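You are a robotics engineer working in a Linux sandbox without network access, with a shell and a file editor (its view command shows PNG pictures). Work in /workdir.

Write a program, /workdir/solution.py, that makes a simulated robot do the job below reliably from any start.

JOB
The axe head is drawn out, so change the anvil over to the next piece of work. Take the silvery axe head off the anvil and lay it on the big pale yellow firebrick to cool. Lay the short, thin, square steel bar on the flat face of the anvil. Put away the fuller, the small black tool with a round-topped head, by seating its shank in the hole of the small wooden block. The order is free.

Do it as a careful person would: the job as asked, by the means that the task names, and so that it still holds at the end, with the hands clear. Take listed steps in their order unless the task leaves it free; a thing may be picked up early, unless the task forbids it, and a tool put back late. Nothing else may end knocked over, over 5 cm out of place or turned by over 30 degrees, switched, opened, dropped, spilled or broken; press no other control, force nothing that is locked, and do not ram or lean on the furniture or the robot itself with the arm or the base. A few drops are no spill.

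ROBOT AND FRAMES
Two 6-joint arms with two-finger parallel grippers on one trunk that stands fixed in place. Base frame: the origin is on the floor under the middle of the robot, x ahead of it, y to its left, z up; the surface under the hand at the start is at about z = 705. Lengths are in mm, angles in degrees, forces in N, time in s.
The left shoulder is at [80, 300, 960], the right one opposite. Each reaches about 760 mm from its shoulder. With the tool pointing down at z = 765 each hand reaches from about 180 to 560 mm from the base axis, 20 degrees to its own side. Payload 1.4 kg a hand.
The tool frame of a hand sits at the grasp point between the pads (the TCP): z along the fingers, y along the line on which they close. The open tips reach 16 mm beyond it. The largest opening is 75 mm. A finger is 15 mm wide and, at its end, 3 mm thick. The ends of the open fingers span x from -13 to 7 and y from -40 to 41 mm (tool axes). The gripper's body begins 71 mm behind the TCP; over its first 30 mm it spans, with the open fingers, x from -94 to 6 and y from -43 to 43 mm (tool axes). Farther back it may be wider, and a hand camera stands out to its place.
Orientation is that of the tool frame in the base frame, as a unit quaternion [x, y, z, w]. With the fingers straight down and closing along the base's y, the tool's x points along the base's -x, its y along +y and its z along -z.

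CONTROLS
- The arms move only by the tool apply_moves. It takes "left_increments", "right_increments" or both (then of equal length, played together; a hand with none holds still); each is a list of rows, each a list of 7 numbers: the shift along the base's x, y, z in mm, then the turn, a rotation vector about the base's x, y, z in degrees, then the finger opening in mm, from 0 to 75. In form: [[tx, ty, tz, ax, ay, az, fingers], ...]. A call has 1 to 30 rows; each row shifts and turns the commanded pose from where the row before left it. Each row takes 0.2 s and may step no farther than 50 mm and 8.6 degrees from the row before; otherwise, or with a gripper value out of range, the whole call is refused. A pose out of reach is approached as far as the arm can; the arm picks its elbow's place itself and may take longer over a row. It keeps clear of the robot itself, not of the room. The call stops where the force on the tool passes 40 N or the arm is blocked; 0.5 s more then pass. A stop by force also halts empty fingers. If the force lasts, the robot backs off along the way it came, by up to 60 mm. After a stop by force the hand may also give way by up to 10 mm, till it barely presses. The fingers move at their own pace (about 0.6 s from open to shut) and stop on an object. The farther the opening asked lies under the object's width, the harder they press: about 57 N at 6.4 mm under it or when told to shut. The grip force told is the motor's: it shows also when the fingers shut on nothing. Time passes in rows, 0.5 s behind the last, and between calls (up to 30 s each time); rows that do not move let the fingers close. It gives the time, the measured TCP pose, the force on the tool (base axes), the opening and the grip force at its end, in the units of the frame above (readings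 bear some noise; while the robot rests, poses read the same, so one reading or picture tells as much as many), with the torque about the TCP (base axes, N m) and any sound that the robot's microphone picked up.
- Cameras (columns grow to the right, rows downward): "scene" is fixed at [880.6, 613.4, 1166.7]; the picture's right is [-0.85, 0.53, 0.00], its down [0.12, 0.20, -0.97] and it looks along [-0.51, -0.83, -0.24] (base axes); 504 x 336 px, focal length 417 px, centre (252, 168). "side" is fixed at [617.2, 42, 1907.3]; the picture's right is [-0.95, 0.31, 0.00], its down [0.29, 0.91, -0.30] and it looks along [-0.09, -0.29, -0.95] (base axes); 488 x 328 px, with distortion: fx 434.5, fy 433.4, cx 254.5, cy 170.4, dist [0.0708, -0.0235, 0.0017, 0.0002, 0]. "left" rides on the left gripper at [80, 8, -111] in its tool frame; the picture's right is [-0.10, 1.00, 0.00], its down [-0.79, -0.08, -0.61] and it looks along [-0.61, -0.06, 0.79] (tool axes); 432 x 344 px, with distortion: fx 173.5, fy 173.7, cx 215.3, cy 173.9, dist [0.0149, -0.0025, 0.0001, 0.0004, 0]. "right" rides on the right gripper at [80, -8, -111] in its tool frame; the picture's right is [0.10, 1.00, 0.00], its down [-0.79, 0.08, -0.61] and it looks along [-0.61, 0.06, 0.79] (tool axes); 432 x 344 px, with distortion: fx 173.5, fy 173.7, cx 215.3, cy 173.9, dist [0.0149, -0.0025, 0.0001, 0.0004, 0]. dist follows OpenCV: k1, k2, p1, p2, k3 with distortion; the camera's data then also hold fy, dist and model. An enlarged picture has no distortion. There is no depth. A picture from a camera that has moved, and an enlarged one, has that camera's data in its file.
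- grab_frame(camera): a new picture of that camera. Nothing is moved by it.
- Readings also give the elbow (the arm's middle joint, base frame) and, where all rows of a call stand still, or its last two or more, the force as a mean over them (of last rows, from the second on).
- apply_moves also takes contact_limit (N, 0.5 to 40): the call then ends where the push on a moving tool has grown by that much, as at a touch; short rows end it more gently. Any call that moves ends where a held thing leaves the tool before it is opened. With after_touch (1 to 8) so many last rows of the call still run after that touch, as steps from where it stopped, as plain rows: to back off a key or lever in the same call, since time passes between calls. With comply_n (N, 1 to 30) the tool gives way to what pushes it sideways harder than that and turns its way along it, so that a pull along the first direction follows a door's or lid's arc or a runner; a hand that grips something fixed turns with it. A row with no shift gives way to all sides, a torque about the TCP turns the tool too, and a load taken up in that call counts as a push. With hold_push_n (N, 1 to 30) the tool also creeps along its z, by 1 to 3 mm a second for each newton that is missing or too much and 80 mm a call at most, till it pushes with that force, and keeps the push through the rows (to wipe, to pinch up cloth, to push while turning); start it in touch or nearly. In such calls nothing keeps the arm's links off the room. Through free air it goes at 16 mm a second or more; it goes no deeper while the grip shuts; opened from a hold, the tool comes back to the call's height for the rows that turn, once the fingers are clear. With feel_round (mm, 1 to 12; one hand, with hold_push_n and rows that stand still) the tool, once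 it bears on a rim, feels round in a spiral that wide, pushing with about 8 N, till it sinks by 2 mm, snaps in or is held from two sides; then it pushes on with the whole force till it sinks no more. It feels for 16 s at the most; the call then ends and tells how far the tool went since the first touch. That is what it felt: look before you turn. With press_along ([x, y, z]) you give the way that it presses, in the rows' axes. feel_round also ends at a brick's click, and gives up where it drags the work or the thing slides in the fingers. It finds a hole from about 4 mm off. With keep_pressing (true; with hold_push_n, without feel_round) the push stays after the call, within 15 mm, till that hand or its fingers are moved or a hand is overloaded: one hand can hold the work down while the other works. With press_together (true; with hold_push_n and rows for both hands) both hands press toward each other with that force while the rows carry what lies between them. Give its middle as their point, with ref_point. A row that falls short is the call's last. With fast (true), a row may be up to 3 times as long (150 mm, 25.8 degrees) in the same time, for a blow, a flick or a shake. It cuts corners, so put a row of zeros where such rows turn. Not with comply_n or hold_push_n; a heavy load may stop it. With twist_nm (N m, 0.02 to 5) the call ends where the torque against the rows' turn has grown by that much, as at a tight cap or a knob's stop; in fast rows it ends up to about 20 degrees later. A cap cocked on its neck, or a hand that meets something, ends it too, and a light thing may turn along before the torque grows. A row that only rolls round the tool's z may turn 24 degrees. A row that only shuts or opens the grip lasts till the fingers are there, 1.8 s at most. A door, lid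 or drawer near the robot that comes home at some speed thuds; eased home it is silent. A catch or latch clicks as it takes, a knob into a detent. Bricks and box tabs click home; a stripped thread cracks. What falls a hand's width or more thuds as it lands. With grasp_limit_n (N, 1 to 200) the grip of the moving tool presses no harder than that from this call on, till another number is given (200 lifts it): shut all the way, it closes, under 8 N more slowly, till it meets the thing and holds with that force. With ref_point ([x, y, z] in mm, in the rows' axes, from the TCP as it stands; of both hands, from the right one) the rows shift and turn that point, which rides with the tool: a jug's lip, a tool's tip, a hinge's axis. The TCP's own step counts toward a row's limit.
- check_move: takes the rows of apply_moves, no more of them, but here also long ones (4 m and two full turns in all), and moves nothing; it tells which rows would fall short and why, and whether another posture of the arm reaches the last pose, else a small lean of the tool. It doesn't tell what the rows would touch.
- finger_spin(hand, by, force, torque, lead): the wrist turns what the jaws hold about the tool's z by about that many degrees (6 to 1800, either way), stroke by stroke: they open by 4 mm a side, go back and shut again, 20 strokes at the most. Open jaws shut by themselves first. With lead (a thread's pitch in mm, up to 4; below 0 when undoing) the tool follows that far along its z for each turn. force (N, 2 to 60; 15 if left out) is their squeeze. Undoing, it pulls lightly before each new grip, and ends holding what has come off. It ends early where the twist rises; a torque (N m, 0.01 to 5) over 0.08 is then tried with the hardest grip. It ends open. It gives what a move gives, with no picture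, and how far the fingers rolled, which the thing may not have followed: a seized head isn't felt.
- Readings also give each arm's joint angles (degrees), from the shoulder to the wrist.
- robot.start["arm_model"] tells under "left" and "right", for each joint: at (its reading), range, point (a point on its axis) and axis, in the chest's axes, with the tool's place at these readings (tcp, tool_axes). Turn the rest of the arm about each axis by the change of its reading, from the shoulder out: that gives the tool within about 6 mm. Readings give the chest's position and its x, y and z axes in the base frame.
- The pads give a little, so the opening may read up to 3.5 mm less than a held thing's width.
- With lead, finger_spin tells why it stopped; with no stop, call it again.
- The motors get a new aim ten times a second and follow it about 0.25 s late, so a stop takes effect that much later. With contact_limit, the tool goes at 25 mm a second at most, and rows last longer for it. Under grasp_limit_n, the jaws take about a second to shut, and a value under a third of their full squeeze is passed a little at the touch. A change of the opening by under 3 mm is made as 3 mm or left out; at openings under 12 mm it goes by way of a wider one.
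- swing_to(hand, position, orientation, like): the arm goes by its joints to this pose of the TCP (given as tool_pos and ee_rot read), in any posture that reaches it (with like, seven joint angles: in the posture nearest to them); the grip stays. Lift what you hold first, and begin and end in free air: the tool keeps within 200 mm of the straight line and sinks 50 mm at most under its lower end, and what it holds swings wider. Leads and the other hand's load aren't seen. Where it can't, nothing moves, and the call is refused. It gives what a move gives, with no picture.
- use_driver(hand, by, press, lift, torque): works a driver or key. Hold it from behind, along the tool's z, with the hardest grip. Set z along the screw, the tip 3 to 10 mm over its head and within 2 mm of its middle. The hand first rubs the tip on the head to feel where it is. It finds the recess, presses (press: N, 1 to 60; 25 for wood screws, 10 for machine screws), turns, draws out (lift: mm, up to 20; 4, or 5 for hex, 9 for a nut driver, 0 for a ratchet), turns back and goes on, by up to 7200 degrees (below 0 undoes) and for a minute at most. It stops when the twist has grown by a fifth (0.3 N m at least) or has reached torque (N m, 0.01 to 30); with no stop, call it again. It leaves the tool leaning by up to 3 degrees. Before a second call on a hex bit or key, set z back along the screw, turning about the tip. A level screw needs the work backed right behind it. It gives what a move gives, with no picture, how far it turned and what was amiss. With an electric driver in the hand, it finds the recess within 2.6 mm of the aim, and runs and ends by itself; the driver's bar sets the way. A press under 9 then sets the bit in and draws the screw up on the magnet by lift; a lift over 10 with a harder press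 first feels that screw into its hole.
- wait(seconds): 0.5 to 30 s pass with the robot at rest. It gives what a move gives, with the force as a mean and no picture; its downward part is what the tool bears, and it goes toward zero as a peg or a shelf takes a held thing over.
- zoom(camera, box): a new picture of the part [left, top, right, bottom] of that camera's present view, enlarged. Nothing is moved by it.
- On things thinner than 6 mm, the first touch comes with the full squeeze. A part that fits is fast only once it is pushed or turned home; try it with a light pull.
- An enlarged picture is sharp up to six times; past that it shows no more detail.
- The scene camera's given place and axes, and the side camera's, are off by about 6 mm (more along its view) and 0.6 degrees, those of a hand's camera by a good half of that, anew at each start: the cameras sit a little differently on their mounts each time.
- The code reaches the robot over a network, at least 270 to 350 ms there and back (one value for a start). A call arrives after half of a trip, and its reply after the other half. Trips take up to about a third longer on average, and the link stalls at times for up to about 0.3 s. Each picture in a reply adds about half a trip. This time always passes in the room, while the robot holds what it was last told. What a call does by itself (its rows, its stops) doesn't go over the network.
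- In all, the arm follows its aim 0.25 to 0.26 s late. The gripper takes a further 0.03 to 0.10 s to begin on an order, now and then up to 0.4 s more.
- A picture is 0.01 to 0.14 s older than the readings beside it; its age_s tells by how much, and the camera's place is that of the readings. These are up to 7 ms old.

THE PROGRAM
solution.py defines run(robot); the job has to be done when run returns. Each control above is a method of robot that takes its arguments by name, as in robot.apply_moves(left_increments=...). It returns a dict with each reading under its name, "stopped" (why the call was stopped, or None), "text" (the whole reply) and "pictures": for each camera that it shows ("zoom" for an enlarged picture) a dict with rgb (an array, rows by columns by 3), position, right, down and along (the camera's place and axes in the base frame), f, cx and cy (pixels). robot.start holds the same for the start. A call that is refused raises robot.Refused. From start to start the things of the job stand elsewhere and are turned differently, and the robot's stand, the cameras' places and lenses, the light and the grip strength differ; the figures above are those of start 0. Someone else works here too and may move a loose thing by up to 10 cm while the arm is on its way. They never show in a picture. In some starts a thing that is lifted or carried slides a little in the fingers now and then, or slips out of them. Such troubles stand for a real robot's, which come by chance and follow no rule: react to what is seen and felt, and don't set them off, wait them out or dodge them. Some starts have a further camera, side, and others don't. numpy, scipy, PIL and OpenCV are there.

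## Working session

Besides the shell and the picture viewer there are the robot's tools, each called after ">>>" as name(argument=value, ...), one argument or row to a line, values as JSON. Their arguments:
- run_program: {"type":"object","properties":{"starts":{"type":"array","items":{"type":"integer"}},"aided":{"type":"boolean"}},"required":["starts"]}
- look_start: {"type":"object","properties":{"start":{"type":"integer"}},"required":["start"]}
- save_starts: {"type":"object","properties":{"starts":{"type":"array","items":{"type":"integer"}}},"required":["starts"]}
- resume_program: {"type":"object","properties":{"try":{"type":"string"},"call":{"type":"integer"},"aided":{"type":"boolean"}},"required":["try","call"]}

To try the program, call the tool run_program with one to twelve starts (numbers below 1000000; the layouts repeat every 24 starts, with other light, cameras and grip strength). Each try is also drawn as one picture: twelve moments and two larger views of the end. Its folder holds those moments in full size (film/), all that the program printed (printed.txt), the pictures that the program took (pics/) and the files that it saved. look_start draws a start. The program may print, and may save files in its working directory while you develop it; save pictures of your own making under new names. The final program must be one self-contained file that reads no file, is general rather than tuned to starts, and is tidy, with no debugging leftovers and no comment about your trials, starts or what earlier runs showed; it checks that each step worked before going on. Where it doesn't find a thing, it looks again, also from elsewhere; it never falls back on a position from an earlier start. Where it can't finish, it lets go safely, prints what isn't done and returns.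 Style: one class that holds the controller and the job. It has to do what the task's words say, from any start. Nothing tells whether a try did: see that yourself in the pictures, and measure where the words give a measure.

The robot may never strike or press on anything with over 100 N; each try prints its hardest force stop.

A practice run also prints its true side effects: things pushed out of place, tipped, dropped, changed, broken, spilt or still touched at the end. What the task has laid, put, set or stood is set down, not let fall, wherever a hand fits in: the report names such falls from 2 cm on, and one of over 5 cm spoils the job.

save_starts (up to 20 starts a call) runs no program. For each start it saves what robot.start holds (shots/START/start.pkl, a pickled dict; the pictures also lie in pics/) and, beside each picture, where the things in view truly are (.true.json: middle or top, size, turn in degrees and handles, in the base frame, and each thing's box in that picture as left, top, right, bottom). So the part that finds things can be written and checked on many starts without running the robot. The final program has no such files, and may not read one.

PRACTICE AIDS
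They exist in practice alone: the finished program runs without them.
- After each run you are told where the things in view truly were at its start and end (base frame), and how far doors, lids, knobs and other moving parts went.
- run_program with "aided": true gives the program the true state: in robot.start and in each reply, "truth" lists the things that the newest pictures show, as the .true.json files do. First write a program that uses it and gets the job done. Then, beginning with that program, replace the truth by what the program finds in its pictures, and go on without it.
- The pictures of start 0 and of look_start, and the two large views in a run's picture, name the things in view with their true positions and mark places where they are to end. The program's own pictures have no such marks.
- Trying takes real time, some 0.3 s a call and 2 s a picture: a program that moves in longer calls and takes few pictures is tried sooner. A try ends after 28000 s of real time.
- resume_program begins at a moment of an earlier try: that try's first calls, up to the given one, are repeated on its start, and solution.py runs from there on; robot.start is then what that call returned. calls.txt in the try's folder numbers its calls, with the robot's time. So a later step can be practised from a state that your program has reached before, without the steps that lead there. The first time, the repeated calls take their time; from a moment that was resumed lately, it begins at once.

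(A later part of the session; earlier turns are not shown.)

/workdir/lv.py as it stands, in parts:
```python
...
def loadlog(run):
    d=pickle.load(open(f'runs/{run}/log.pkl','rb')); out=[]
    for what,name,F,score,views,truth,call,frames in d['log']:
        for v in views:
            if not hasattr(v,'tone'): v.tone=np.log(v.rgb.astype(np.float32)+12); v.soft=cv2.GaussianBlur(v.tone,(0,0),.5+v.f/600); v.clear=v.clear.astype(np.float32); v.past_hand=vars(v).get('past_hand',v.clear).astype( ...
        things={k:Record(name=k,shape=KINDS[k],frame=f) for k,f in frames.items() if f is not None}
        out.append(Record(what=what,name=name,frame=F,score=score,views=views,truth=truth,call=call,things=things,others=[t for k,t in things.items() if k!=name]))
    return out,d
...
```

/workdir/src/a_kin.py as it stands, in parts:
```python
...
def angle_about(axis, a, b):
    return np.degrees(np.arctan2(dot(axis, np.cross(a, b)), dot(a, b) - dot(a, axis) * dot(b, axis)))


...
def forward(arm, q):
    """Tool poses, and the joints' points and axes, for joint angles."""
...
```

```bash
cd /workdir && cut -c1-170 runs/012_start2/lines.txt
```

```text
 14 t  33 survey     brick  [ 492.5 -210.6  730.9] yaw 46 tilt 0 s 0.65  err [-2.5  1.4 -6.1] true yaw -135 tilt 0
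 14 t  33 survey     block  [ 458.9 -458.6  723.3] yaw -134 tilt 0 s 0.50
 14 t  33 survey     anvil  [ 665.5 -352.3  914.5] yaw -80 tilt 0 s 0.61
 14 t  33 survey     axe    [ 711.9 -402.7  920.2] yaw 12 tilt 0 s 0.55  err [-0.1  3.3 -5.8] true yaw -169 tilt 0
 14 t  33 survey     bar    [471.2 627.3 711.2] yaw 76 tilt 0 s 0.34  err [-108.8 1150.3    0.2] true yaw -45 tilt 0
 14 t  33 survey     fuller [531.6  15.9 736.4] yaw 1 tilt 0 s 0.58  err [-5.4  1.9 -3.6] true yaw -90 tilt 0
 18 t  62 find       axe    [ 716.9 -404.1  918.4] yaw 13 tilt 0 s 0.67  err [ 4.9  1.9 -7.6] true yaw -169 tilt 0
 18 t  62 find       axe    [ 716.6 -404.1  918.6] yaw 13 tilt 0 s 0.61  err [ 4.6  1.9 -7.4] true yaw -169 tilt 0
 18 t  62 plan right axe    [ 730.3 -401.1  931.1] yaw -167 tilt 125 s 6.17
 21 t  76 recognise  axe    [ 720.8 -399.   919.8] yaw 12 tilt 0 s 0.70  err [ 8.8  7.  -6.2] true yaw -169 tilt 0
 24 t  89 grasp      axe    [ 721.6 -398.6  924. ] yaw 13 tilt 0 s 0.00 gaps [75.0, 75.0]
 28 t 100 held       axe    [ 714.2 -396.9  946.3] yaw 12 tilt 8 s 0.42  err [ 5.2  8.1 -9.7] true yaw -173 tilt 1 ch [ 3.3  3.8 -0.5] [ 0.2  7.  -0.2]
 28 t 100 goal       axe    [ 478.7 -230.8  773.5] yaw 56 tilt 3 s 4.13
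 32 t 119 recognise  brick  [ 493.4 -207.1  732.6] yaw 46 tilt 0 s 0.68  err [-1.6  4.9 -4.4] true yaw -135 tilt 0
 33 t 119 held       axe    [ 478.3 -233.9  867.4] yaw 54 tilt 6 s 0.38  err [ 2.3  9.1 -2.6] true yaw -131 tilt 8 ch [-5.1 -2.8 -2.4] [ 0.1 -3.7  0.6]
 33 t 119 goal       axe    [ 479.7 -227.3  775.3] yaw 56 tilt 3 s 2.91
   lag 8 [ 6.1  1.8 13.8]
 39 t 148 laid       axe    [ 487.  -226.   781.4] yaw 56 tilt 5 s 0.00 gaps [30.2, 75.0]
 46 t 169 find       axe    [ 484.2 -234.9  776.4] yaw 52 tilt 5 s 0.63  err [-3.8 -0.9 -4.6] true yaw -129 tilt 4
 46 t 169 find       axe    [ 484.6 -234.5  775.6] yaw 52 tilt 3 s 0.59  err [-3.4 -0.5 -5.4] true yaw -129 tilt 4
 65 t 215 find       bar    [590.2 518.  710.6] yaw 9 tilt 0 s 0.34  err [  10.2 1041.    -0.4] true yaw -45 tilt 0
 65 t 215 find       bar    [484.1 633.7 711.4] yaw 78 tilt 0 s 0.04  err [ -95.9 1156.7    0.4] true yaw -45 tilt 0
 70 t 228 find       bar    [ 580.2 -521.8  704.9] yaw 136 tilt 0 s 0.58  err [ 0.2  1.2 -6.1] true yaw -45 tilt 0
 70 t 228 find       bar    [ 603.1 -340.   710.4] yaw 27 tilt 0 s 0.08  err [ 23.1 183.   -0.6] true yaw -45 tilt 0
 74 t 238 find       fuller [532.   16.4 735.9] yaw 1 tilt 0 s 0.79  err [-5.   2.4 -4.1] true yaw -90 tilt 0
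 74 t 238 find       fuller [531.6  16.2 736.6] yaw -179 tilt 0 s 0.74  err [-5.4  2.2 -3.4] true yaw -90 tilt 0
 74 t 238 plan right fuller [531.8  34.1 723.9] yaw -89 tilt 150 s 5.18
 78 t 258 recognise  fuller [531.9  18.  740.2] yaw -0 tilt 0 s 0.76  err [-5.1  4.   0.2] true yaw -90 tilt 0
 80 t 269 grasp      fuller [532.7  18.6 743.5] yaw -0 tilt 0 s 0.00 gaps [74.5, 75.0]
 84 t 277 held       fuller [534.6  18.1 769.7] yaw -0 tilt 1 s 0.83  err [-4.4  3.1  0.7] true yaw -90 tilt 0 ch [ 2.  -0.9  1.6] [-0.6 -0.6  0.3]
 84 t 277 goal       fuller [ 458.9 -458.6  744.3] yaw -134 tilt 0 s 2.88
 88 t 297 recognise  block  [ 460.3 -462.   722.2] yaw -134 tilt 0 s 0.79
 89 t 297 held       fuller [ 463.7 -460.5  844.2] yaw -134 tilt 1 s 0.67  err [ 1.7 -1.5 -2.8] true yaw 136 tilt 2 ch [-0.4  0.6 -0.4] [-0.1 -0.3  0. ]
 89 t 297 goal       fuller [ 460.3 -462.   743.2] yaw -134 tilt 0 s 0.19
 93 t 311 held       fuller [ 460.4 -462.2  793.8] yaw -134 tilt 0 s 0.67  err [ 1.4 -2.2 -2.2] true yaw 136 tilt 1 ch [-0.1 -0.3 -0.1] [-0.1 -0.1  0. ]
 93 t 311 recognise  block  [ 461.1 -462.6  723. ] yaw -134 tilt 0 s 0.75
   end [ 0.1 -0.8 57.4] elevation 44.0
 95 t 316 held       fuller [ 460.1 -461.9  787. ] yaw -134 tilt 0 s 0.54  err [ 1.1 -0.9 -1. ] true yaw 135 tilt 0 ch [ 1.  -0.4 -1. ] [-0.1 -0.1  0. ]
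 95 t 316 recognise  block  [ 461.4 -461.7  723. ] yaw -134 tilt 0 s 0.71
   end [ 1.1 -0.8 50.6] elevation 44.0
 97 t 322 held       fuller [ 462.5 -462.7  786.6] yaw -134 tilt 0 s 0.54  err [ 1.5 -1.7 -1.4] true yaw 135 tilt 1 ch [-0.8  0.2  0.7] [ 0.1 -0.4 -0.1]
 97 t 322 recognise  block  [ 461.5 -462.1  723.3] yaw -134 tilt 0 s 0.72
   end [-0.1  1.3 49.9] elevation 44.0
102 t 341 held       fuller [ 462.6 -461.4  788. ] yaw -134 tilt 0 s 0.56  err [ 0.6 -0.4 -1. ] true yaw 135 tilt 1 ch [ 0.5  0.1 -1.1] [ 0.   0.2 -0.1]
102 t 341 recognise  block  [ 461.5 -461.4  723.3] yaw -134 tilt 0 s 0.72
   end [-0.7  0.8 51.3] elevation 45.0
   depth [-2.5  8.7 46.3]
108 t 365 held       fuller [ 468.1 -465.2  783.4] yaw -134 tilt 2 s 0.54  err [ 0.1 -1.2 -1.6] true yaw 136 tilt 2 ch [ 0.  -0.5 -0.5] [-0.  -0.2 -0. ]
108 t 365 recognise  block  [ 460.9 -462.5  721.8] yaw -134 tilt 0 s 0.71
   end [-3.3  8.3 48.2] elevation 43.0
110 t 368 held       fuller [ 464.8 -463.7  786.6] yaw -134 tilt 1 s 0.65  err [ 0.8 -0.7 -0.4] true yaw 136 tilt 1 ch [-0.2  1.   0.6] [ 0.1  0.  -0.2]
110 t 368 recognise  block  [ 461.7 -462.1  723.2] yaw -134 tilt 0 s 0.70
   end [-0.7  4.  50.1] elevation 44.0
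113 t 379 held       fuller [ 458.3 -459.5  790.1] yaw -134 tilt 0 s 0.62  err [ 1.3 -1.5 -1.9] true yaw 135 tilt 1 ch [ 0.1 -0.9  1.2] [-0.2 -0.1 -0.1]
113 t 379 recognise  block  [ 461.3 -461.9  723. ] yaw -134 tilt 0 s 0.72
   end [ 0.4 -3.8 53.6] elevation 45.0
   depth [ 0.2  2.6 31.2]
   seated [0.5 2.7 8.8]
118 t 400 laid       fuller [ 458.9 -460.8  746.3] yaw -134 tilt 0 s 0.00 gaps [43.7, 75.0]
125 t 417 find       fuller [ 457.9 -459.2  745.2] yaw -134 tilt 0 s 0.62  err [-0.1  0.8 -3.8] true yaw 135 tilt 0
125 t 417 find       fuller [ 458.8 -459.3  743. ] yaw -134 tilt 0 s 0.60  err [ 0.8  0.7 -6. ] true yaw 135 tilt 0
errors [array([ 0.8, -2.2, -1.3,  1.4,  0.6,  2.2]), array([ 4.6, -1.3,  1.9,  0.4, -0.5, -3.8])] trim [-0.2 -0.5  0.3 -0.4 -0.4 -0.3]
```

View /workdir/runs/012_start2/film.png

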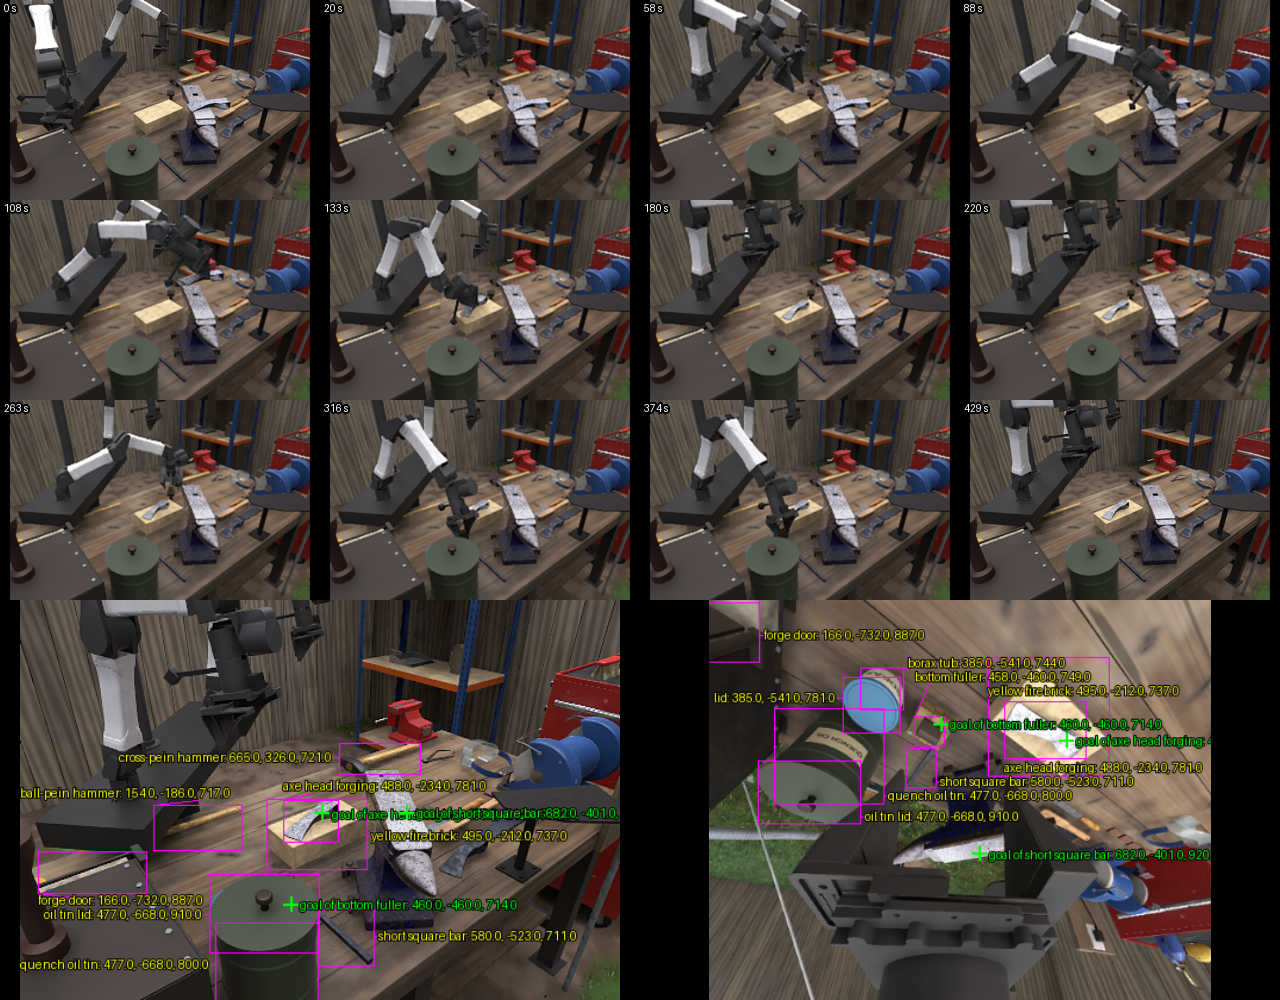

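```bash
cd /workdir && cat > sl.sh <<'E'
# short log
grep -v -e 'survey ' $1/lines.txt | awk '{k=$0; sub(/^ *[0-9]+ t *[0-9]+ /,"",k); split(k,a," "); key=$1 a[1] a[2]; if (a[1]=="find" && key==last) next; last=key; print}' | sed -e 's/  */ /g' -e 's/\[ /[/g' -e 's/true yaw/T/' -e 's/tilt/t/g' -e 's/yaw/y/' -e 's/recognise/rec/' | cut -c1-${2:-150}
E
sh sl.sh runs/012_start14 | head -100
```

```text
 18 t 61 find axe [755.8 -372. 927.1] y 11 t 0 s 0.66 err [7.8 -2. 1.1] T -169 t 0
 18 t 61 plan right axe [765.4 -370.2 942.8] y -169 t 120 s 6.47
 21 t 75 rec axe [752.6 -369.5 927.5] y 11 t 0 s 0.65 err [4.6 0.5 1.5] T -169 t 0
 24 t 88 grasp axe [752.2 -369.3 925.5] y 11 t 0 s 0.00 gaps [75.0, 75.0]
 32 t 102 held axe [743.2 -356.6 962.3] y 11 t 1 s 0.27 err [5.2 10.4 7.3] T -177 t 2 ch [-1. 12.7 -3.7] [0.1 -1.3 0.3]
 32 t 102 goal axe [522.3 -185.6 779.3] y 44 t 3 s 2.66
 36 t 119 rec brick [530.8 -175.5 736.7] y 45 t 0 s 0.59 err [0.8 1.5 -0.3] T -135 t 0
 37 t 119 held axe [518.8 -182.7 865.2] y 44 t 3 s 0.44 err [1.8 12.3 3.2] T -143 t 4 ch [1.6 7.4 1.3] [0.1 -0.5 -0.3]
 37 t 119 goal axe [521.9 -184.2 779.4] y 45 t 3 s 1.55
 lag 8 [9.3 2.1 15.5]
 43 t 147 laid axe [533.2 -183.2 787.5] y 45 t 7 s 0.00 gaps [29.4, 75.0]
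 51 t 169 find axe [529.3 -195. 781.8] y 41 t 3 s 0.55 err [-1.7 -1. 0.8] T -139 t 4
 55 t 182 find bar [613.2 -490.1 711.3] y 134 t 0 s 0.50 err [-1.8 -2.1 0.3] T -45 t 0
 55 t 182 plan right bar [613.2 -490.1 722.3] y 134 t 135 s 4.99
 59 t 199 rec bar [612.8 -490.4 713.6] y 134 t 0 s 0.56 err [-2.2 -2.4 2.6] T -45 t 0
 62 t 213 grasp bar [622.7 -490.9 729.9] y 135 t 2 s 0.00 gaps [44.1, 75.0]
 70 t 233 find bar [613.2 -490.3 712. ] y 134 t 0 s 0.51 err [-1.8 -2.3 1. ] T -45 t 0
 70 t 233 plan right bar [613.2 -490.3 723. ] y 134 t 135 s 4.98
 73 t 245 rec bar [609.1 -488.6 714.8] y 136 t 0 s 0.34 err [-5.9 -0.6 3.8] T -45 t 0
 75 t 257 grasp bar [624.3 -491.8 730.1] y 135 t 2 s 0.00 gaps [44.3, 75.0]
 83 t 278 find bar [613.8 -490.2 711.1] y 134 t 0 s 0.50 err [-1.2 -2.2 0.1] T -45 t 0
 83 t 278 plan right bar [613.7 -490.2 722.1] y 134 t 135 s 5.00
 86 t 290 rec bar [612.7 -490.2 713. ] y 134 t 0 s 0.58 err [-2.3 -2.2 2. ] T -45 t 0
 89 t 304 grasp bar [624.6 -490.8 730.7] y 135 t 2 s 0.00 gaps [44.3, 75.0]
 97 t 323 find bar [613.5 -490.3 711.8] y 135 t 0 s 0.52 err [-1.5 -2.3 0.8] T -45 t 0
 97 t 323 plan right bar [613.5 -490.3 722.8] y 135 t 135 s 4.98
100 t 334 rec bar [611.8 -488. 700.2] y 135 t 0 s 0.39 err [-3.2 0. -10.8] T -45 t 0
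103 t 348 grasp bar [625.6 -491.9 731.3] y 135 t 2 s 0.00 gaps [43.7, 75.0]
111 t 368 find bar [613.8 -490.2 711.1] y 135 t 0 s 0.50 err [-1.2 -2.2 0.1] T -45 t 0
111 t 368 plan right bar [613.8 -490.2 722.1] y 134 t 135 s 5.00
114 t 380 rec bar [612.8 -489.9 713.4] y 135 t 0 s 0.46 err [-2.2 -1.9 2.4] T -45 t 0
116 t 392 grasp bar [623.5 -492.2 730.8] y 136 t 2 s 0.00 gaps [44.1, 75.0]
124 t 413 find bar [613.5 -490.3 712.3] y 134 t 0 s 0.51 err [-1.5 -2.3 1.3] T -45 t 0
124 t 413 plan right bar [613.5 -490.3 723.3] y 134 t 135 s 4.97
127 t 424 rec bar [611.6 -490.6 713.9] y 135 t 0 s 0.41 err [-3.4 -2.6 2.9] T -45 t 0
129 t 437 grasp bar [623.6 -490.8 731.4] y 136 t 2 s 0.00 gaps [44.3, 75.0]
137 t 457 find bar [613.1 -490.4 713.3] y 135 t 0 s 0.53 err [-1.9 -2.4 2.3] T -45 t 0
137 t 457 plan right bar [613.1 -490.4 724.3] y 134 t 135 s 4.94
140 t 468 rec bar [612.8 -491. 712.9] y 135 t 0 s 0.47 err [-2.2 -3. 1.9] T -45 t 0
142 t 481 grasp bar [622.5 -490.9 730. ] y 136 t 2 s 0.00 gaps [43.7, 75.0]
150 t 501 find bar [613.6 -490.5 712.2] y 134 t 0 s 0.51 err [-1.4 -2.5 1.2] T -45 t 0
150 t 501 plan right bar [613.6 -490.5 723.2] y 134 t 135 s 4.97
153 t 512 rec bar [613.6 -491.4 712.7] y 135 t 0 s 0.43 err [-1.4 -3.4 1.7] T -45 t 0
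156 t 526 grasp bar [622.6 -492.4 729.5] y 136 t 1 s 0.00 gaps [44.3, 75.0]
164 t 546 find bar [613.8 -490.4 711.5] y 134 t 0 s 0.51 err [-1.2 -2.4 0.5] T -45 t 0
164 t 546 plan right bar [613.8 -490.4 722.5] y 134 t 135 s 4.99
167 t 558 rec bar [611.5 -489.3 711.7] y 135 t 0 s 0.35 err [-3.5 -1.3 0.7] T -45 t 0
170 t 572 grasp bar [623.5 -489.4 730.2] y 135 t 2 s 0.00 gaps [44.3, 75.0]
178 t 592 find bar [614.4 -490.4 710.9] y 134 t 0 s 0.50 err [-0.6 -2.4 -0.1] T -45 t 0
178 t 592 plan right bar [614.4 -490.4 721.9] y 134 t 135 s 5.01
181 t 604 rec bar [612.8 -489.6 713.4] y 135 t 0 s 0.40 err [-2.2 -1.6 2.4] T -45 t 0
183 t 616 grasp bar [620.1 -489.1 728.9] y 136 t 1 s 0.00 gaps [43.5, 75.0]
191 t 637 find fuller [575.5 50.8 739. ] y -0 t 0 s 0.80 err [2.5 1.8 -1. ] T -90 t 0
191 t 637 plan right fuller [575.5 69.7 735.1] y -90 t 140 s 12.67
 STOP 193 'stopped in row 16 (right hand): the force on the tool passed its limit at 40 N (the readin'
197 t 664 find fuller [575.4 50.6 739.5] y -0 t 0 s 0.78 err [2.4 1.6 -0.5] T -90 t 0
197 t 664 plan right fuller [575.4 69.5 735.6] y -90 t 140 s 12.53
 STOP 198 'stopped in row 21 (right hand): the force on the tool passed its limit at 40 N (the readin'
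202 t 686 find fuller [575.4 50.6 739.3] y -0 t 0 s 0.79 err [2.4 1.6 -0.7] T -90 t 0
202 t 686 plan right fuller [575.4 69.5 735.4] y -90 t 140 s 12.57
 STOP 203 'bow: [289.1, -163.9, 1055.9]\nright hand out of reach, approached as far as the arm can: ro'
207 t 707 find fuller [576. 50.8 738.7] y -0 t 0 s 0.79 err [3. 1.8 -1.3] T -90 t 0
207 t 707 plan right fuller [576. 69.7 734.8] y -90 t 140 s 12.77
 STOP 208 'stopped in row 22 (right hand): the force on the tool passed its limit at 40 N (the readin'
212 t 730 find fuller [575.9 50.6 738.9] y -0 t 0 s 0.77 err [2.9 1.6 -1.1] T -90 t 0
212 t 730 plan right fuller [575.9 69.5 735. ] y -90 t 140 s 12.73
 STOP 213 'stopped in row 23 (right hand): the force on the tool passed its limit at 40 N (the readin'
 STOP 216 'bow: [250.1, -197.1, 1137.0]\nright hand out of reach, approached as far as the arm can: ro'
219 t 754 find fuller [578.4 53.5 736.6] y -1 t 0 s 0.65 err [5.4 4.5 -3.4] T -90 t 0
219 t 754 plan right fuller [578.9 72.4 732.7] y -91 t 140 s 13.36
 STOP 220 'bow: [274.0, -186.0, 1101.9]\nright hand out of reach, approached as far as the arm can: ro'
224 t 774 find fuller [576.1 51.1 739.2] y -0 t 0 s 0.80 err [3.1 2.1 -0.8] T -90 t 0
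224 t 774 plan right fuller [576.2 70. 735.3] y -90 t 140 s 12.85
 STOP 226 'stopped in row 5 (right hand): the force on the tool passed its limit at 40 N (the reading'
 STOP 227 'stopped in row 5 (right hand): the force on the tool passed its limit at 40 N (the reading'
 STOP 231 'stopped in row 6 (right hand): the force on the tool passed its limit at 40 N (the reading'
234 t 800 find fuller [587.1 53.9 743.3] y -1 t 0 s 0.78 err [14.1 4.9 3.3] T -90 t 0
234 t 800 plan left fuller [586.7 27.2 749.4] y 89 t 115 s 13.61
253 t 857 rec fuller [575.3 47.4 741. ] y -2 t 0 s 0.63 err [2.3 -1.6 1. ] T -90 t 0
255 t 870 grasp fuller [577.1 47. 740.3] y -2 t 0 s 0.00 gaps [75.0, 75.0]
259 t 877 held fuller [574. 46.7 765.9] y -2 t 2 s 0.77 err [1. -3.3 0.9] T -91 t 2 ch [1.2 2.3 -0.5] [-0. -1.1 -0.2]
259 t 877 goal fuller [462. -214. 761.8] y 44 t 0 s 5.90
263 t 894 rec block [453.4 -221.2 731.8] y 45 t 0 s 0.01
267 t 904 find block [466.8 -206.9 728.8] y 45 t 0 s 0.65
268 t 904 held fuller [289.7 -107.7 960.3] y 30 t 42 s 0.66 err [-3.3 2.3 2.3] T -60 t 42 ch [0.5 0.6 -0.1] [0.1 -1.9 -0.1]
268 t 904 goal fuller [360. -124. 740.4] y 0 t 0 s 9.97
271 t 917 held fuller [362.4 -128.8 823.2] y 0 t 1 s 0.80 err [-2.6 2.2 0.2] T -89 t 2 ch [-0.3 0.4 0.2] [-0. -0.6 0.1]
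271 t 917 goal fuller [360. -124. 740.4] y 0 t 0 s 9.16
 STOP 274 'stopped in row 13 (left hand): the held thing left the tool; the commanded pose is now the'
275 t 928 held fuller [368.1 -144.8 807.2] y -1 t 5 s 0.24 err [3.1 -21.8 67.2] T -90 t 0 ch [-15.3 -8. -0.3] [0.1 7.1 -0.1]
275 t 928 goal fuller [360. -124. 740.4] y 0 t 0 s 9.29
284 t 954 find fuller [365.9 -121.3 742.3] y -0 t 0 s 0.77 err [0.9 1.7 2.3] T -90 t 0
284 t 954 plan right fuller [365.9 -113.7 732.5] y -90 t 165 s 6.54
289 t 986 rec fuller [367.2 -122.5 744.4] y -0 t 0 s 0.81 err [2.2 0.5 4.4] T -90 t 0
291 t 998 grasp fuller [363.3 -125.2 746. ] y -0 t 0 s 0.00 gaps [75.0, 75.0]
295 t1007 held fuller [360.8 -123.9 775.3] y -0 t 1 s 0.87 err [1.8 1.1 5.3] T -90 t 1 ch [-0.5 -0.6 0.1] [0.1 -0.3 -0.1]
295 t1007 goal fuller [466.8 -206.9 761.8] y -45 t 0 s 2.53
 STOP 296 'stopped in row 8 (right hand): the held thing left the tool; the commanded pose is now the'
303 t1027 find fuller [358.9 -202.2 731.4] y -10 t 121 s 0.65 err [-1.1 -0.2 2.4] T 81 t 121
303 t1027 plan right fuller [357.4 -210.8 687. ] y -100 t 169 s 15.97
```

```bash
cd /workdir && sh sl.sh runs/012_start14 | tail -n +101; grep survey runs/012_start14/lines.txt; python - <<'E'
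exec(open('lv.py').read().split("if __name__")[0])
log,d=loadlog('012_start14')
for i in (60,61,62,192,197,202):
    n,k,r=d['calls'][i]; print(i+1,n,r['stopped'],r['right_tool_pos'],r['right_contact_force'],r['right_joint angles'],r['right_elbow'])
print(d['calls'][202][2]['text'][-500:])
E
```

```text
308 t1060 rec fuller [360.5 -201.7 733.1] y -10 t 121 s 0.69 err [0.5 0.3 4.1] T 81 t 121
310 t1073 grasp fuller [358.4 -203.3 733.6] y -10 t 121 s 0.00 gaps [74.8, 75.0]
314 t1082 held fuller [359.4 -202.3 758.9] y -10 t 118 s 0.61 err [1.4 -0.3 3.9] T 81 t 119 ch [1.8 -0.3 4.7] [-0. 2.4 -0. ]
314 t1082 goal fuller [400. -4. 725.] y -120 t 90 s 12.01
317 t1096 held fuller [404.7 -1.8 821.7] y -120 t 90 s 0.74 err [0.7 3.2 1.7] T 29 t 91 ch [-0.1 0.1 0.8] [0.1 0.2 -0.1]
317 t1096 goal fuller [400. -4. 725.] y -120 t 90 s 10.37
 lag 8 [3.3 5.5 13.6]
322 t1115 laid fuller [405.7 2.4 730.7] y -120 t 90 s 0.00 gaps [43.9, 75.0]
errors [array([4.1, 1.8, 1.6, 1.1, -0.4, 2.8]), array([-2.9, -2.5, 2. , -1.6, -0.1, -0.8])] trim [-0. 0. 0. -0.1 0.3 0.1]
 14 t  31 survey     brick  [ 531.1 -176.9  736.7] yaw 44 tilt 0 s 0.70  err [ 1.1  0.1 -0.3] true yaw -135 tilt 0
 14 t  31 survey     block  [ 462.  -214.   728.8] yaw 44 tilt 0 s 0.59
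 14 t  31 survey     anvil  [ 703.9 -320.8  921.9] yaw -80 tilt 0 s 0.70
 14 t  31 survey     axe    [ 744.2 -373.7  929.6] yaw 11 tilt 0 s 0.63  err [-3.8 -3.7  3.6] true yaw -169 tilt 0
 14 t  31 survey     bar    [ 610.1 -489.9  713.8] yaw 134 tilt 0 s 0.36  err [-4.9 -1.9  2.8] true yaw -45 tilt 0
 14 t  31 survey     fuller [576.3  50.5 739.7] yaw 0 tilt 0 s 0.66  err [ 3.3  1.5 -0.3] true yaw -90 tilt 0
61 apply_moves None [622.5, -495.1, 751.8] [-3.0, 1.9, 6.6] [-15.4, 59.4, 0.0, 81.2, -7.7, 108.7, 20.3] [298.1, -366.1, 1094.0]
62 apply_moves None [622.5, -495.1, 751.9] [-2.8, 1.0, 8.1] [-15.4, 59.4, 0.0, 81.2, -7.7, 108.7, 20.3] [298.1, -366.1, 1094.0]
63 apply_moves None [622.5, -495.1, 752.0] [-2.7, 2.2, 6.8] [-15.4, 59.4, 0.0, 81.2, -7.7, 108.6, 20.3] [298.1, -366.1, 1094.0]
193 apply_moves stopped in row 16 (right hand): the force on the tool passed its limit at 40 N (the readings are from after the stop); the commanded pose is now the measured one [551.7, 9.5, 816.0] [11.1, 4.6, -1.3] [25.0, 74.8, 0.0, 26.5, 60.6, 52.1, -59.4] [308.9, -183.9, 1029.0]
198 apply_moves stopped in row 21 (right hand): the force on the tool passed its limit at 40 N (the readings are from after the stop); the commanded pose is now the measured one [546.2, 9.8, 823.3] [-2.8, 0.1, -2.0] [25.7, 74.0, 0.0, 25.9, 62.7, 53.6, -59.0] [307.0, -180.9, 1033.0]
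203 apply_moves None [530.7, 31.5, 887.5] [-13.8, -7.4, -5.1] [30.8, 68.8, 0.0, 20.6, 67.5, 64.5, -43.7] [289.1, -163.9, 1055.9]
right_finger_gap: 75.0
right_gripper_force: 0.0
right_joint angles: [30.8, 68.8, 0.0, 20.6, 67.5, 64.5, -43.7]
right_elbow: [289.1, -163.9, 1055.9]
right hand out of reach, approached as far as the arm can: row 14 (row 14: the arm can't take that pose from this posture; short by 8.0 mm and 2.0 degrees)
right joints allow a turn about the tool's z of: [0.0, 0.0]
chest position: [-0.1, -0.0, 960.0]
chest axes: [[1.0, 0.0, 0.0], [0.0, 1.0, 0.0], [0.0, 0.0, 1.0]]
stops so far: 2, the hardest at 40 N
```

View /workdir/runs/012_start14/film.png

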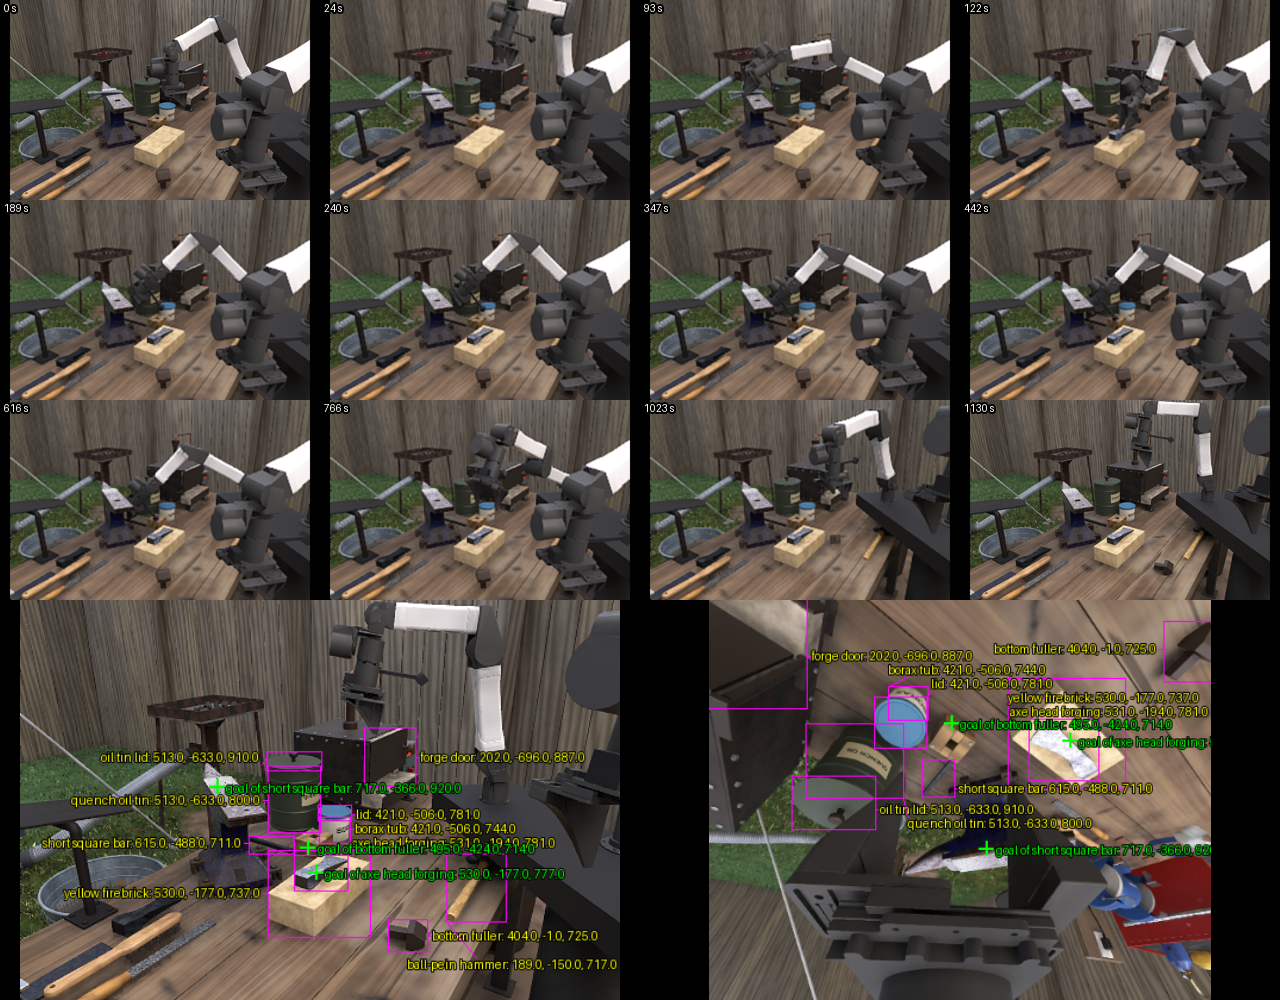

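```bash
cd /workdir && sh sl.sh runs/012_start13 | tail -n +12; python - <<'E'
exec(open('lv.py').read().split("if __name__")[0])
log,d=loadlog('012_start14'); a=d['arms'][0]; print(a.limits.tolist())
for e in (20,26,30,34,40,50):
    q=np.array([25,74,e,60,55,-59.]); T,P,A=forward(a,q); J=np.hstack([np.cross(A,T[:3,3]-P)/1000,A]).T
    print(e,'bend',angle_about(A[1],P[2]-P[1],P[3]-P[2]).round(),'span',np.linalg.norm(P[3]-P[1]).round(),'N per Nm',np.linalg.norm(np.linalg.inv(J.T)[:3],axis=0))
E
```

```text
 45 t 164 find axe [498. -147.2 775.1] y 40 t 5 s 0.60 err [-3. -0.2 -5.9] T -141 t 4
 49 t 178 find bar [577.8 -452.3 704.7] y 135 t 0 s 0.56 err [-2.2 0.7 -6.3] T -45 t 0
 53 t 188 find fuller [535.5 84.8 736.7] y -0 t 0 s 0.68 err [-1.5 -0.2 -3.3] T -90 t 0
 53 t 188 plan right fuller [558.3 84.8 718.1] y 180 t 140 s 7.54
 57 t 209 rec fuller [541.3 84.2 736.9] y -0 t 0 s 0.79 err [4.3 -0.8 -3.1] T -90 t 0
 60 t 224 grasp fuller [541.2 83.1 734.1] y -0 t 0 s 0.00 gaps [74.8, 75.1]
 64 t 231 held fuller [540.4 82.2 762.4] y -0 t 2 s 0.78 err [4.4 -0.8 -1.6] T -90 t 1 ch [-2.4 1.5 -0.8] [-0.1 -0.2 -0.1]
 64 t 231 goal fuller [457.7 -388.7 743.6] y 45 t 0 s 8.38
 69 t 255 rec block [459.2 -385.5 723.3] y 45 t 0 s 0.76
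 70 t 255 held fuller [465.5 -388.3 835. ] y 44 t 31 s 0.24 err [4.5 6.7 -7. ] T -45 t 1 ch [-2.6 -0.7 8.4] [0.3 30.7 -0.7]
 70 t 255 goal fuller [459.3 -385.5 744.3] y 45 t 0 s 6.70
 73 t 264 held fuller [460.8 -388.1 792.5] y 45 t 1 s 0.64 err [-0.2 2.9 -2.5] T -45 t 2 ch [1.4 -1.5 0.8] [-0.2 -1.1 0.1]
 73 t 264 rec block [459.6 -385.4 723.8] y 45 t 0 s 0.49
 end [-0.4 -2.4 55.3] elevation 29.0
 77 t 279 held fuller [459.3 -384.5 787.4] y 45 t 1 s 0.51 err [0.3 2.5 -2.6] T -45 t 1 ch [-0.2 0.5 -0.3] [0.1 -0.7 -0.2]
 77 t 279 rec block [459.8 -385.6 723.6] y 45 t 0 s 0.44
 end [0.9 0.9 50.4] elevation 30.0
 82 t 299 held fuller [459.2 -384.6 786.3] y 45 t 1 s 0.49 err [0.2 3.4 -2.7] T -45 t 1 ch [-0.3 0.4 0.3] [-0. -0.9 -0.1]
 82 t 299 rec block [459.7 -385.1 723.8] y 45 t 0 s 0.44
 end [0.6 0.7 49.2] elevation 30.0
 85 t 309 held fuller [459.1 -384.9 787.1] y 45 t 1 s 0.50 err [0.1 3.1 -2.9] T -45 t 1 ch [0.5 0.1 -0.1] [0. 0.5 -0.1]
 85 t 309 rec block [459.6 -385.3 723.5] y 45 t 0 s 0.47
 end [-0.4 0.7 50.2] elevation 32.0
 depth [5.9 -6.1 45. ]
 92 t 339 held fuller [467.2 -385.6 782.3] y 45 t 3 s 0.58 err [0.2 4.4 -2.7] T -46 t 2 ch [-0.3 -0.1 -0.2] [-0.1 -1.1 -0.2]
 92 t 339 rec block [459.2 -385.1 723.2] y 45 t 0 s 0.36
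 end [6.7 -6.2 45.4] elevation 29.0
 94 t 342 held fuller [464.1 -384.8 787. ] y 45 t 1 s 0.53 err [0.1 3.2 -2. ] T -45 t 1 ch [-0. 0.1 0. ] [-0. 0.8 -0. ]
 94 t 342 rec block [459.9 -384.9 724.1] y 45 t 0 s 0.47
 end [3.9 -2.9 49.6] elevation 30.0
 96 t 348 held fuller [459. -385.6 788.6] y 45 t 0 s 0.48 err [1. 4.4 -2.4] T -45 t 0 ch [-0.5 -0.1 1.1] [0. -0.1 0.2]
 96 t 348 rec block [459.8 -384.8 723.8] y 45 t 0 s 0.46
 end [-1.2 0.1 51.4] elevation 31.0
100 t 363 held fuller [458.1 -388. 788.9] y 45 t 0 s 0.49 err [0.1 3. -2.1] T -45 t 1 ch [0.4 -0.5 -1. ] [0. 0.4 -0.1]
100 t 363 rec block [459.9 -385. 723.6] y 45 t 0 s 0.46
 end [-3.7 -1. 52. ] elevation 31.0
105 t 382 held fuller [459.3 -387.8 788.8] y 45 t 1 s 0.50 err [0.3 3.2 -2.2] T -45 t 1 ch [0.2 0.6 -0.1] [0. -0.3 -0.1]
105 t 382 rec block [459.7 -384.9 723.6] y 45 t 0 s 0.47
 end [-2.1 -1.9 51.8] elevation 31.0
 depth [5.5 -6.1 43.8]
112 t 412 held fuller [464.4 -388.5 782.7] y 45 t 2 s 0.58 err [-0.6 3.5 -2.3] T -46 t 2 ch [0.7 -0.3 -1.1] [-0.2 0.1 -0.1]
112 t 412 rec block [459.2 -384.8 723.3] y 45 t 0 s 0.38
 end [1.7 -6.5 45.7] elevation 30.0
114 t 415 held fuller [461.4 -388. 788.4] y 45 t 1 s 0.52 err [-0.6 2. -1.6] T -46 t 1 ch [-0. -0.2 0.1] [-0.1 0.1 -0. ]
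114 t 415 rec block [460. -385.2 724.1] y 45 t 0 s 0.47
 end [-0.4 -3.1 50.9] elevation 30.0
117 t 425 held fuller [457.3 -387.1 789. ] y 45 t 1 s 0.51 err [-0.7 1.9 -2. ] T -46 t 0 ch [0.6 0.3 -0.1] [-0. -0.6 -0. ]
117 t 425 rec block [459.6 -385. 723.7] y 45 t 0 s 0.46
 end [-2.9 0.3 52. ] elevation 31.0
 depth [0.3 -1.3 30.8]
 seated [2.7 -1. 21.6]
122 t 447 laid fuller [460.3 -387. 760.7] y 45 t 2 s 0.00 gaps [39.8, 75.1]
129 t 465 find fuller [460. -387.8 743.6] y 44 t 0 s 0.51 err [-1. 1.2 -5.4] T -46 t 0
errors [array([-0.1, 1. , -1.9, -1.7, 1.3, -5.1]), array([0., 0., 0., 0., 0., 0.])] trim [0.1 -0.3 -0.2 -0.3 0.5 0.2]
[[-148.0, 173.0], [-88.0, 118.0], [2.0, 175.0], [-88.0, 88.0], [2.0, 178.0], [-118.0, 118.0]]
20 bend 6.0 span 515.0 N per Nm [ 1.8  34.99 71.49 36.72  0.79  1.98]
26 bend 12.0 span 513.0 N per Nm [ 1.82 17.94 36.5  18.91  0.62  2.08]
30 bend 16.0 span 511.0 N per Nm [ 1.83 13.6  27.56 14.4   0.5   2.15]
34 bend 20.0 span 508.0 N per Nm [ 1.85 11.   22.16 11.69  0.38  2.21]
40 bend 26.0 span 503.0 N per Nm [ 1.89  8.61 17.16  9.22  0.2   2.29]
50 bend 36.0 span 491.0 N per Nm [ 1.98  6.44 12.53  7.    0.14  2.41]
```

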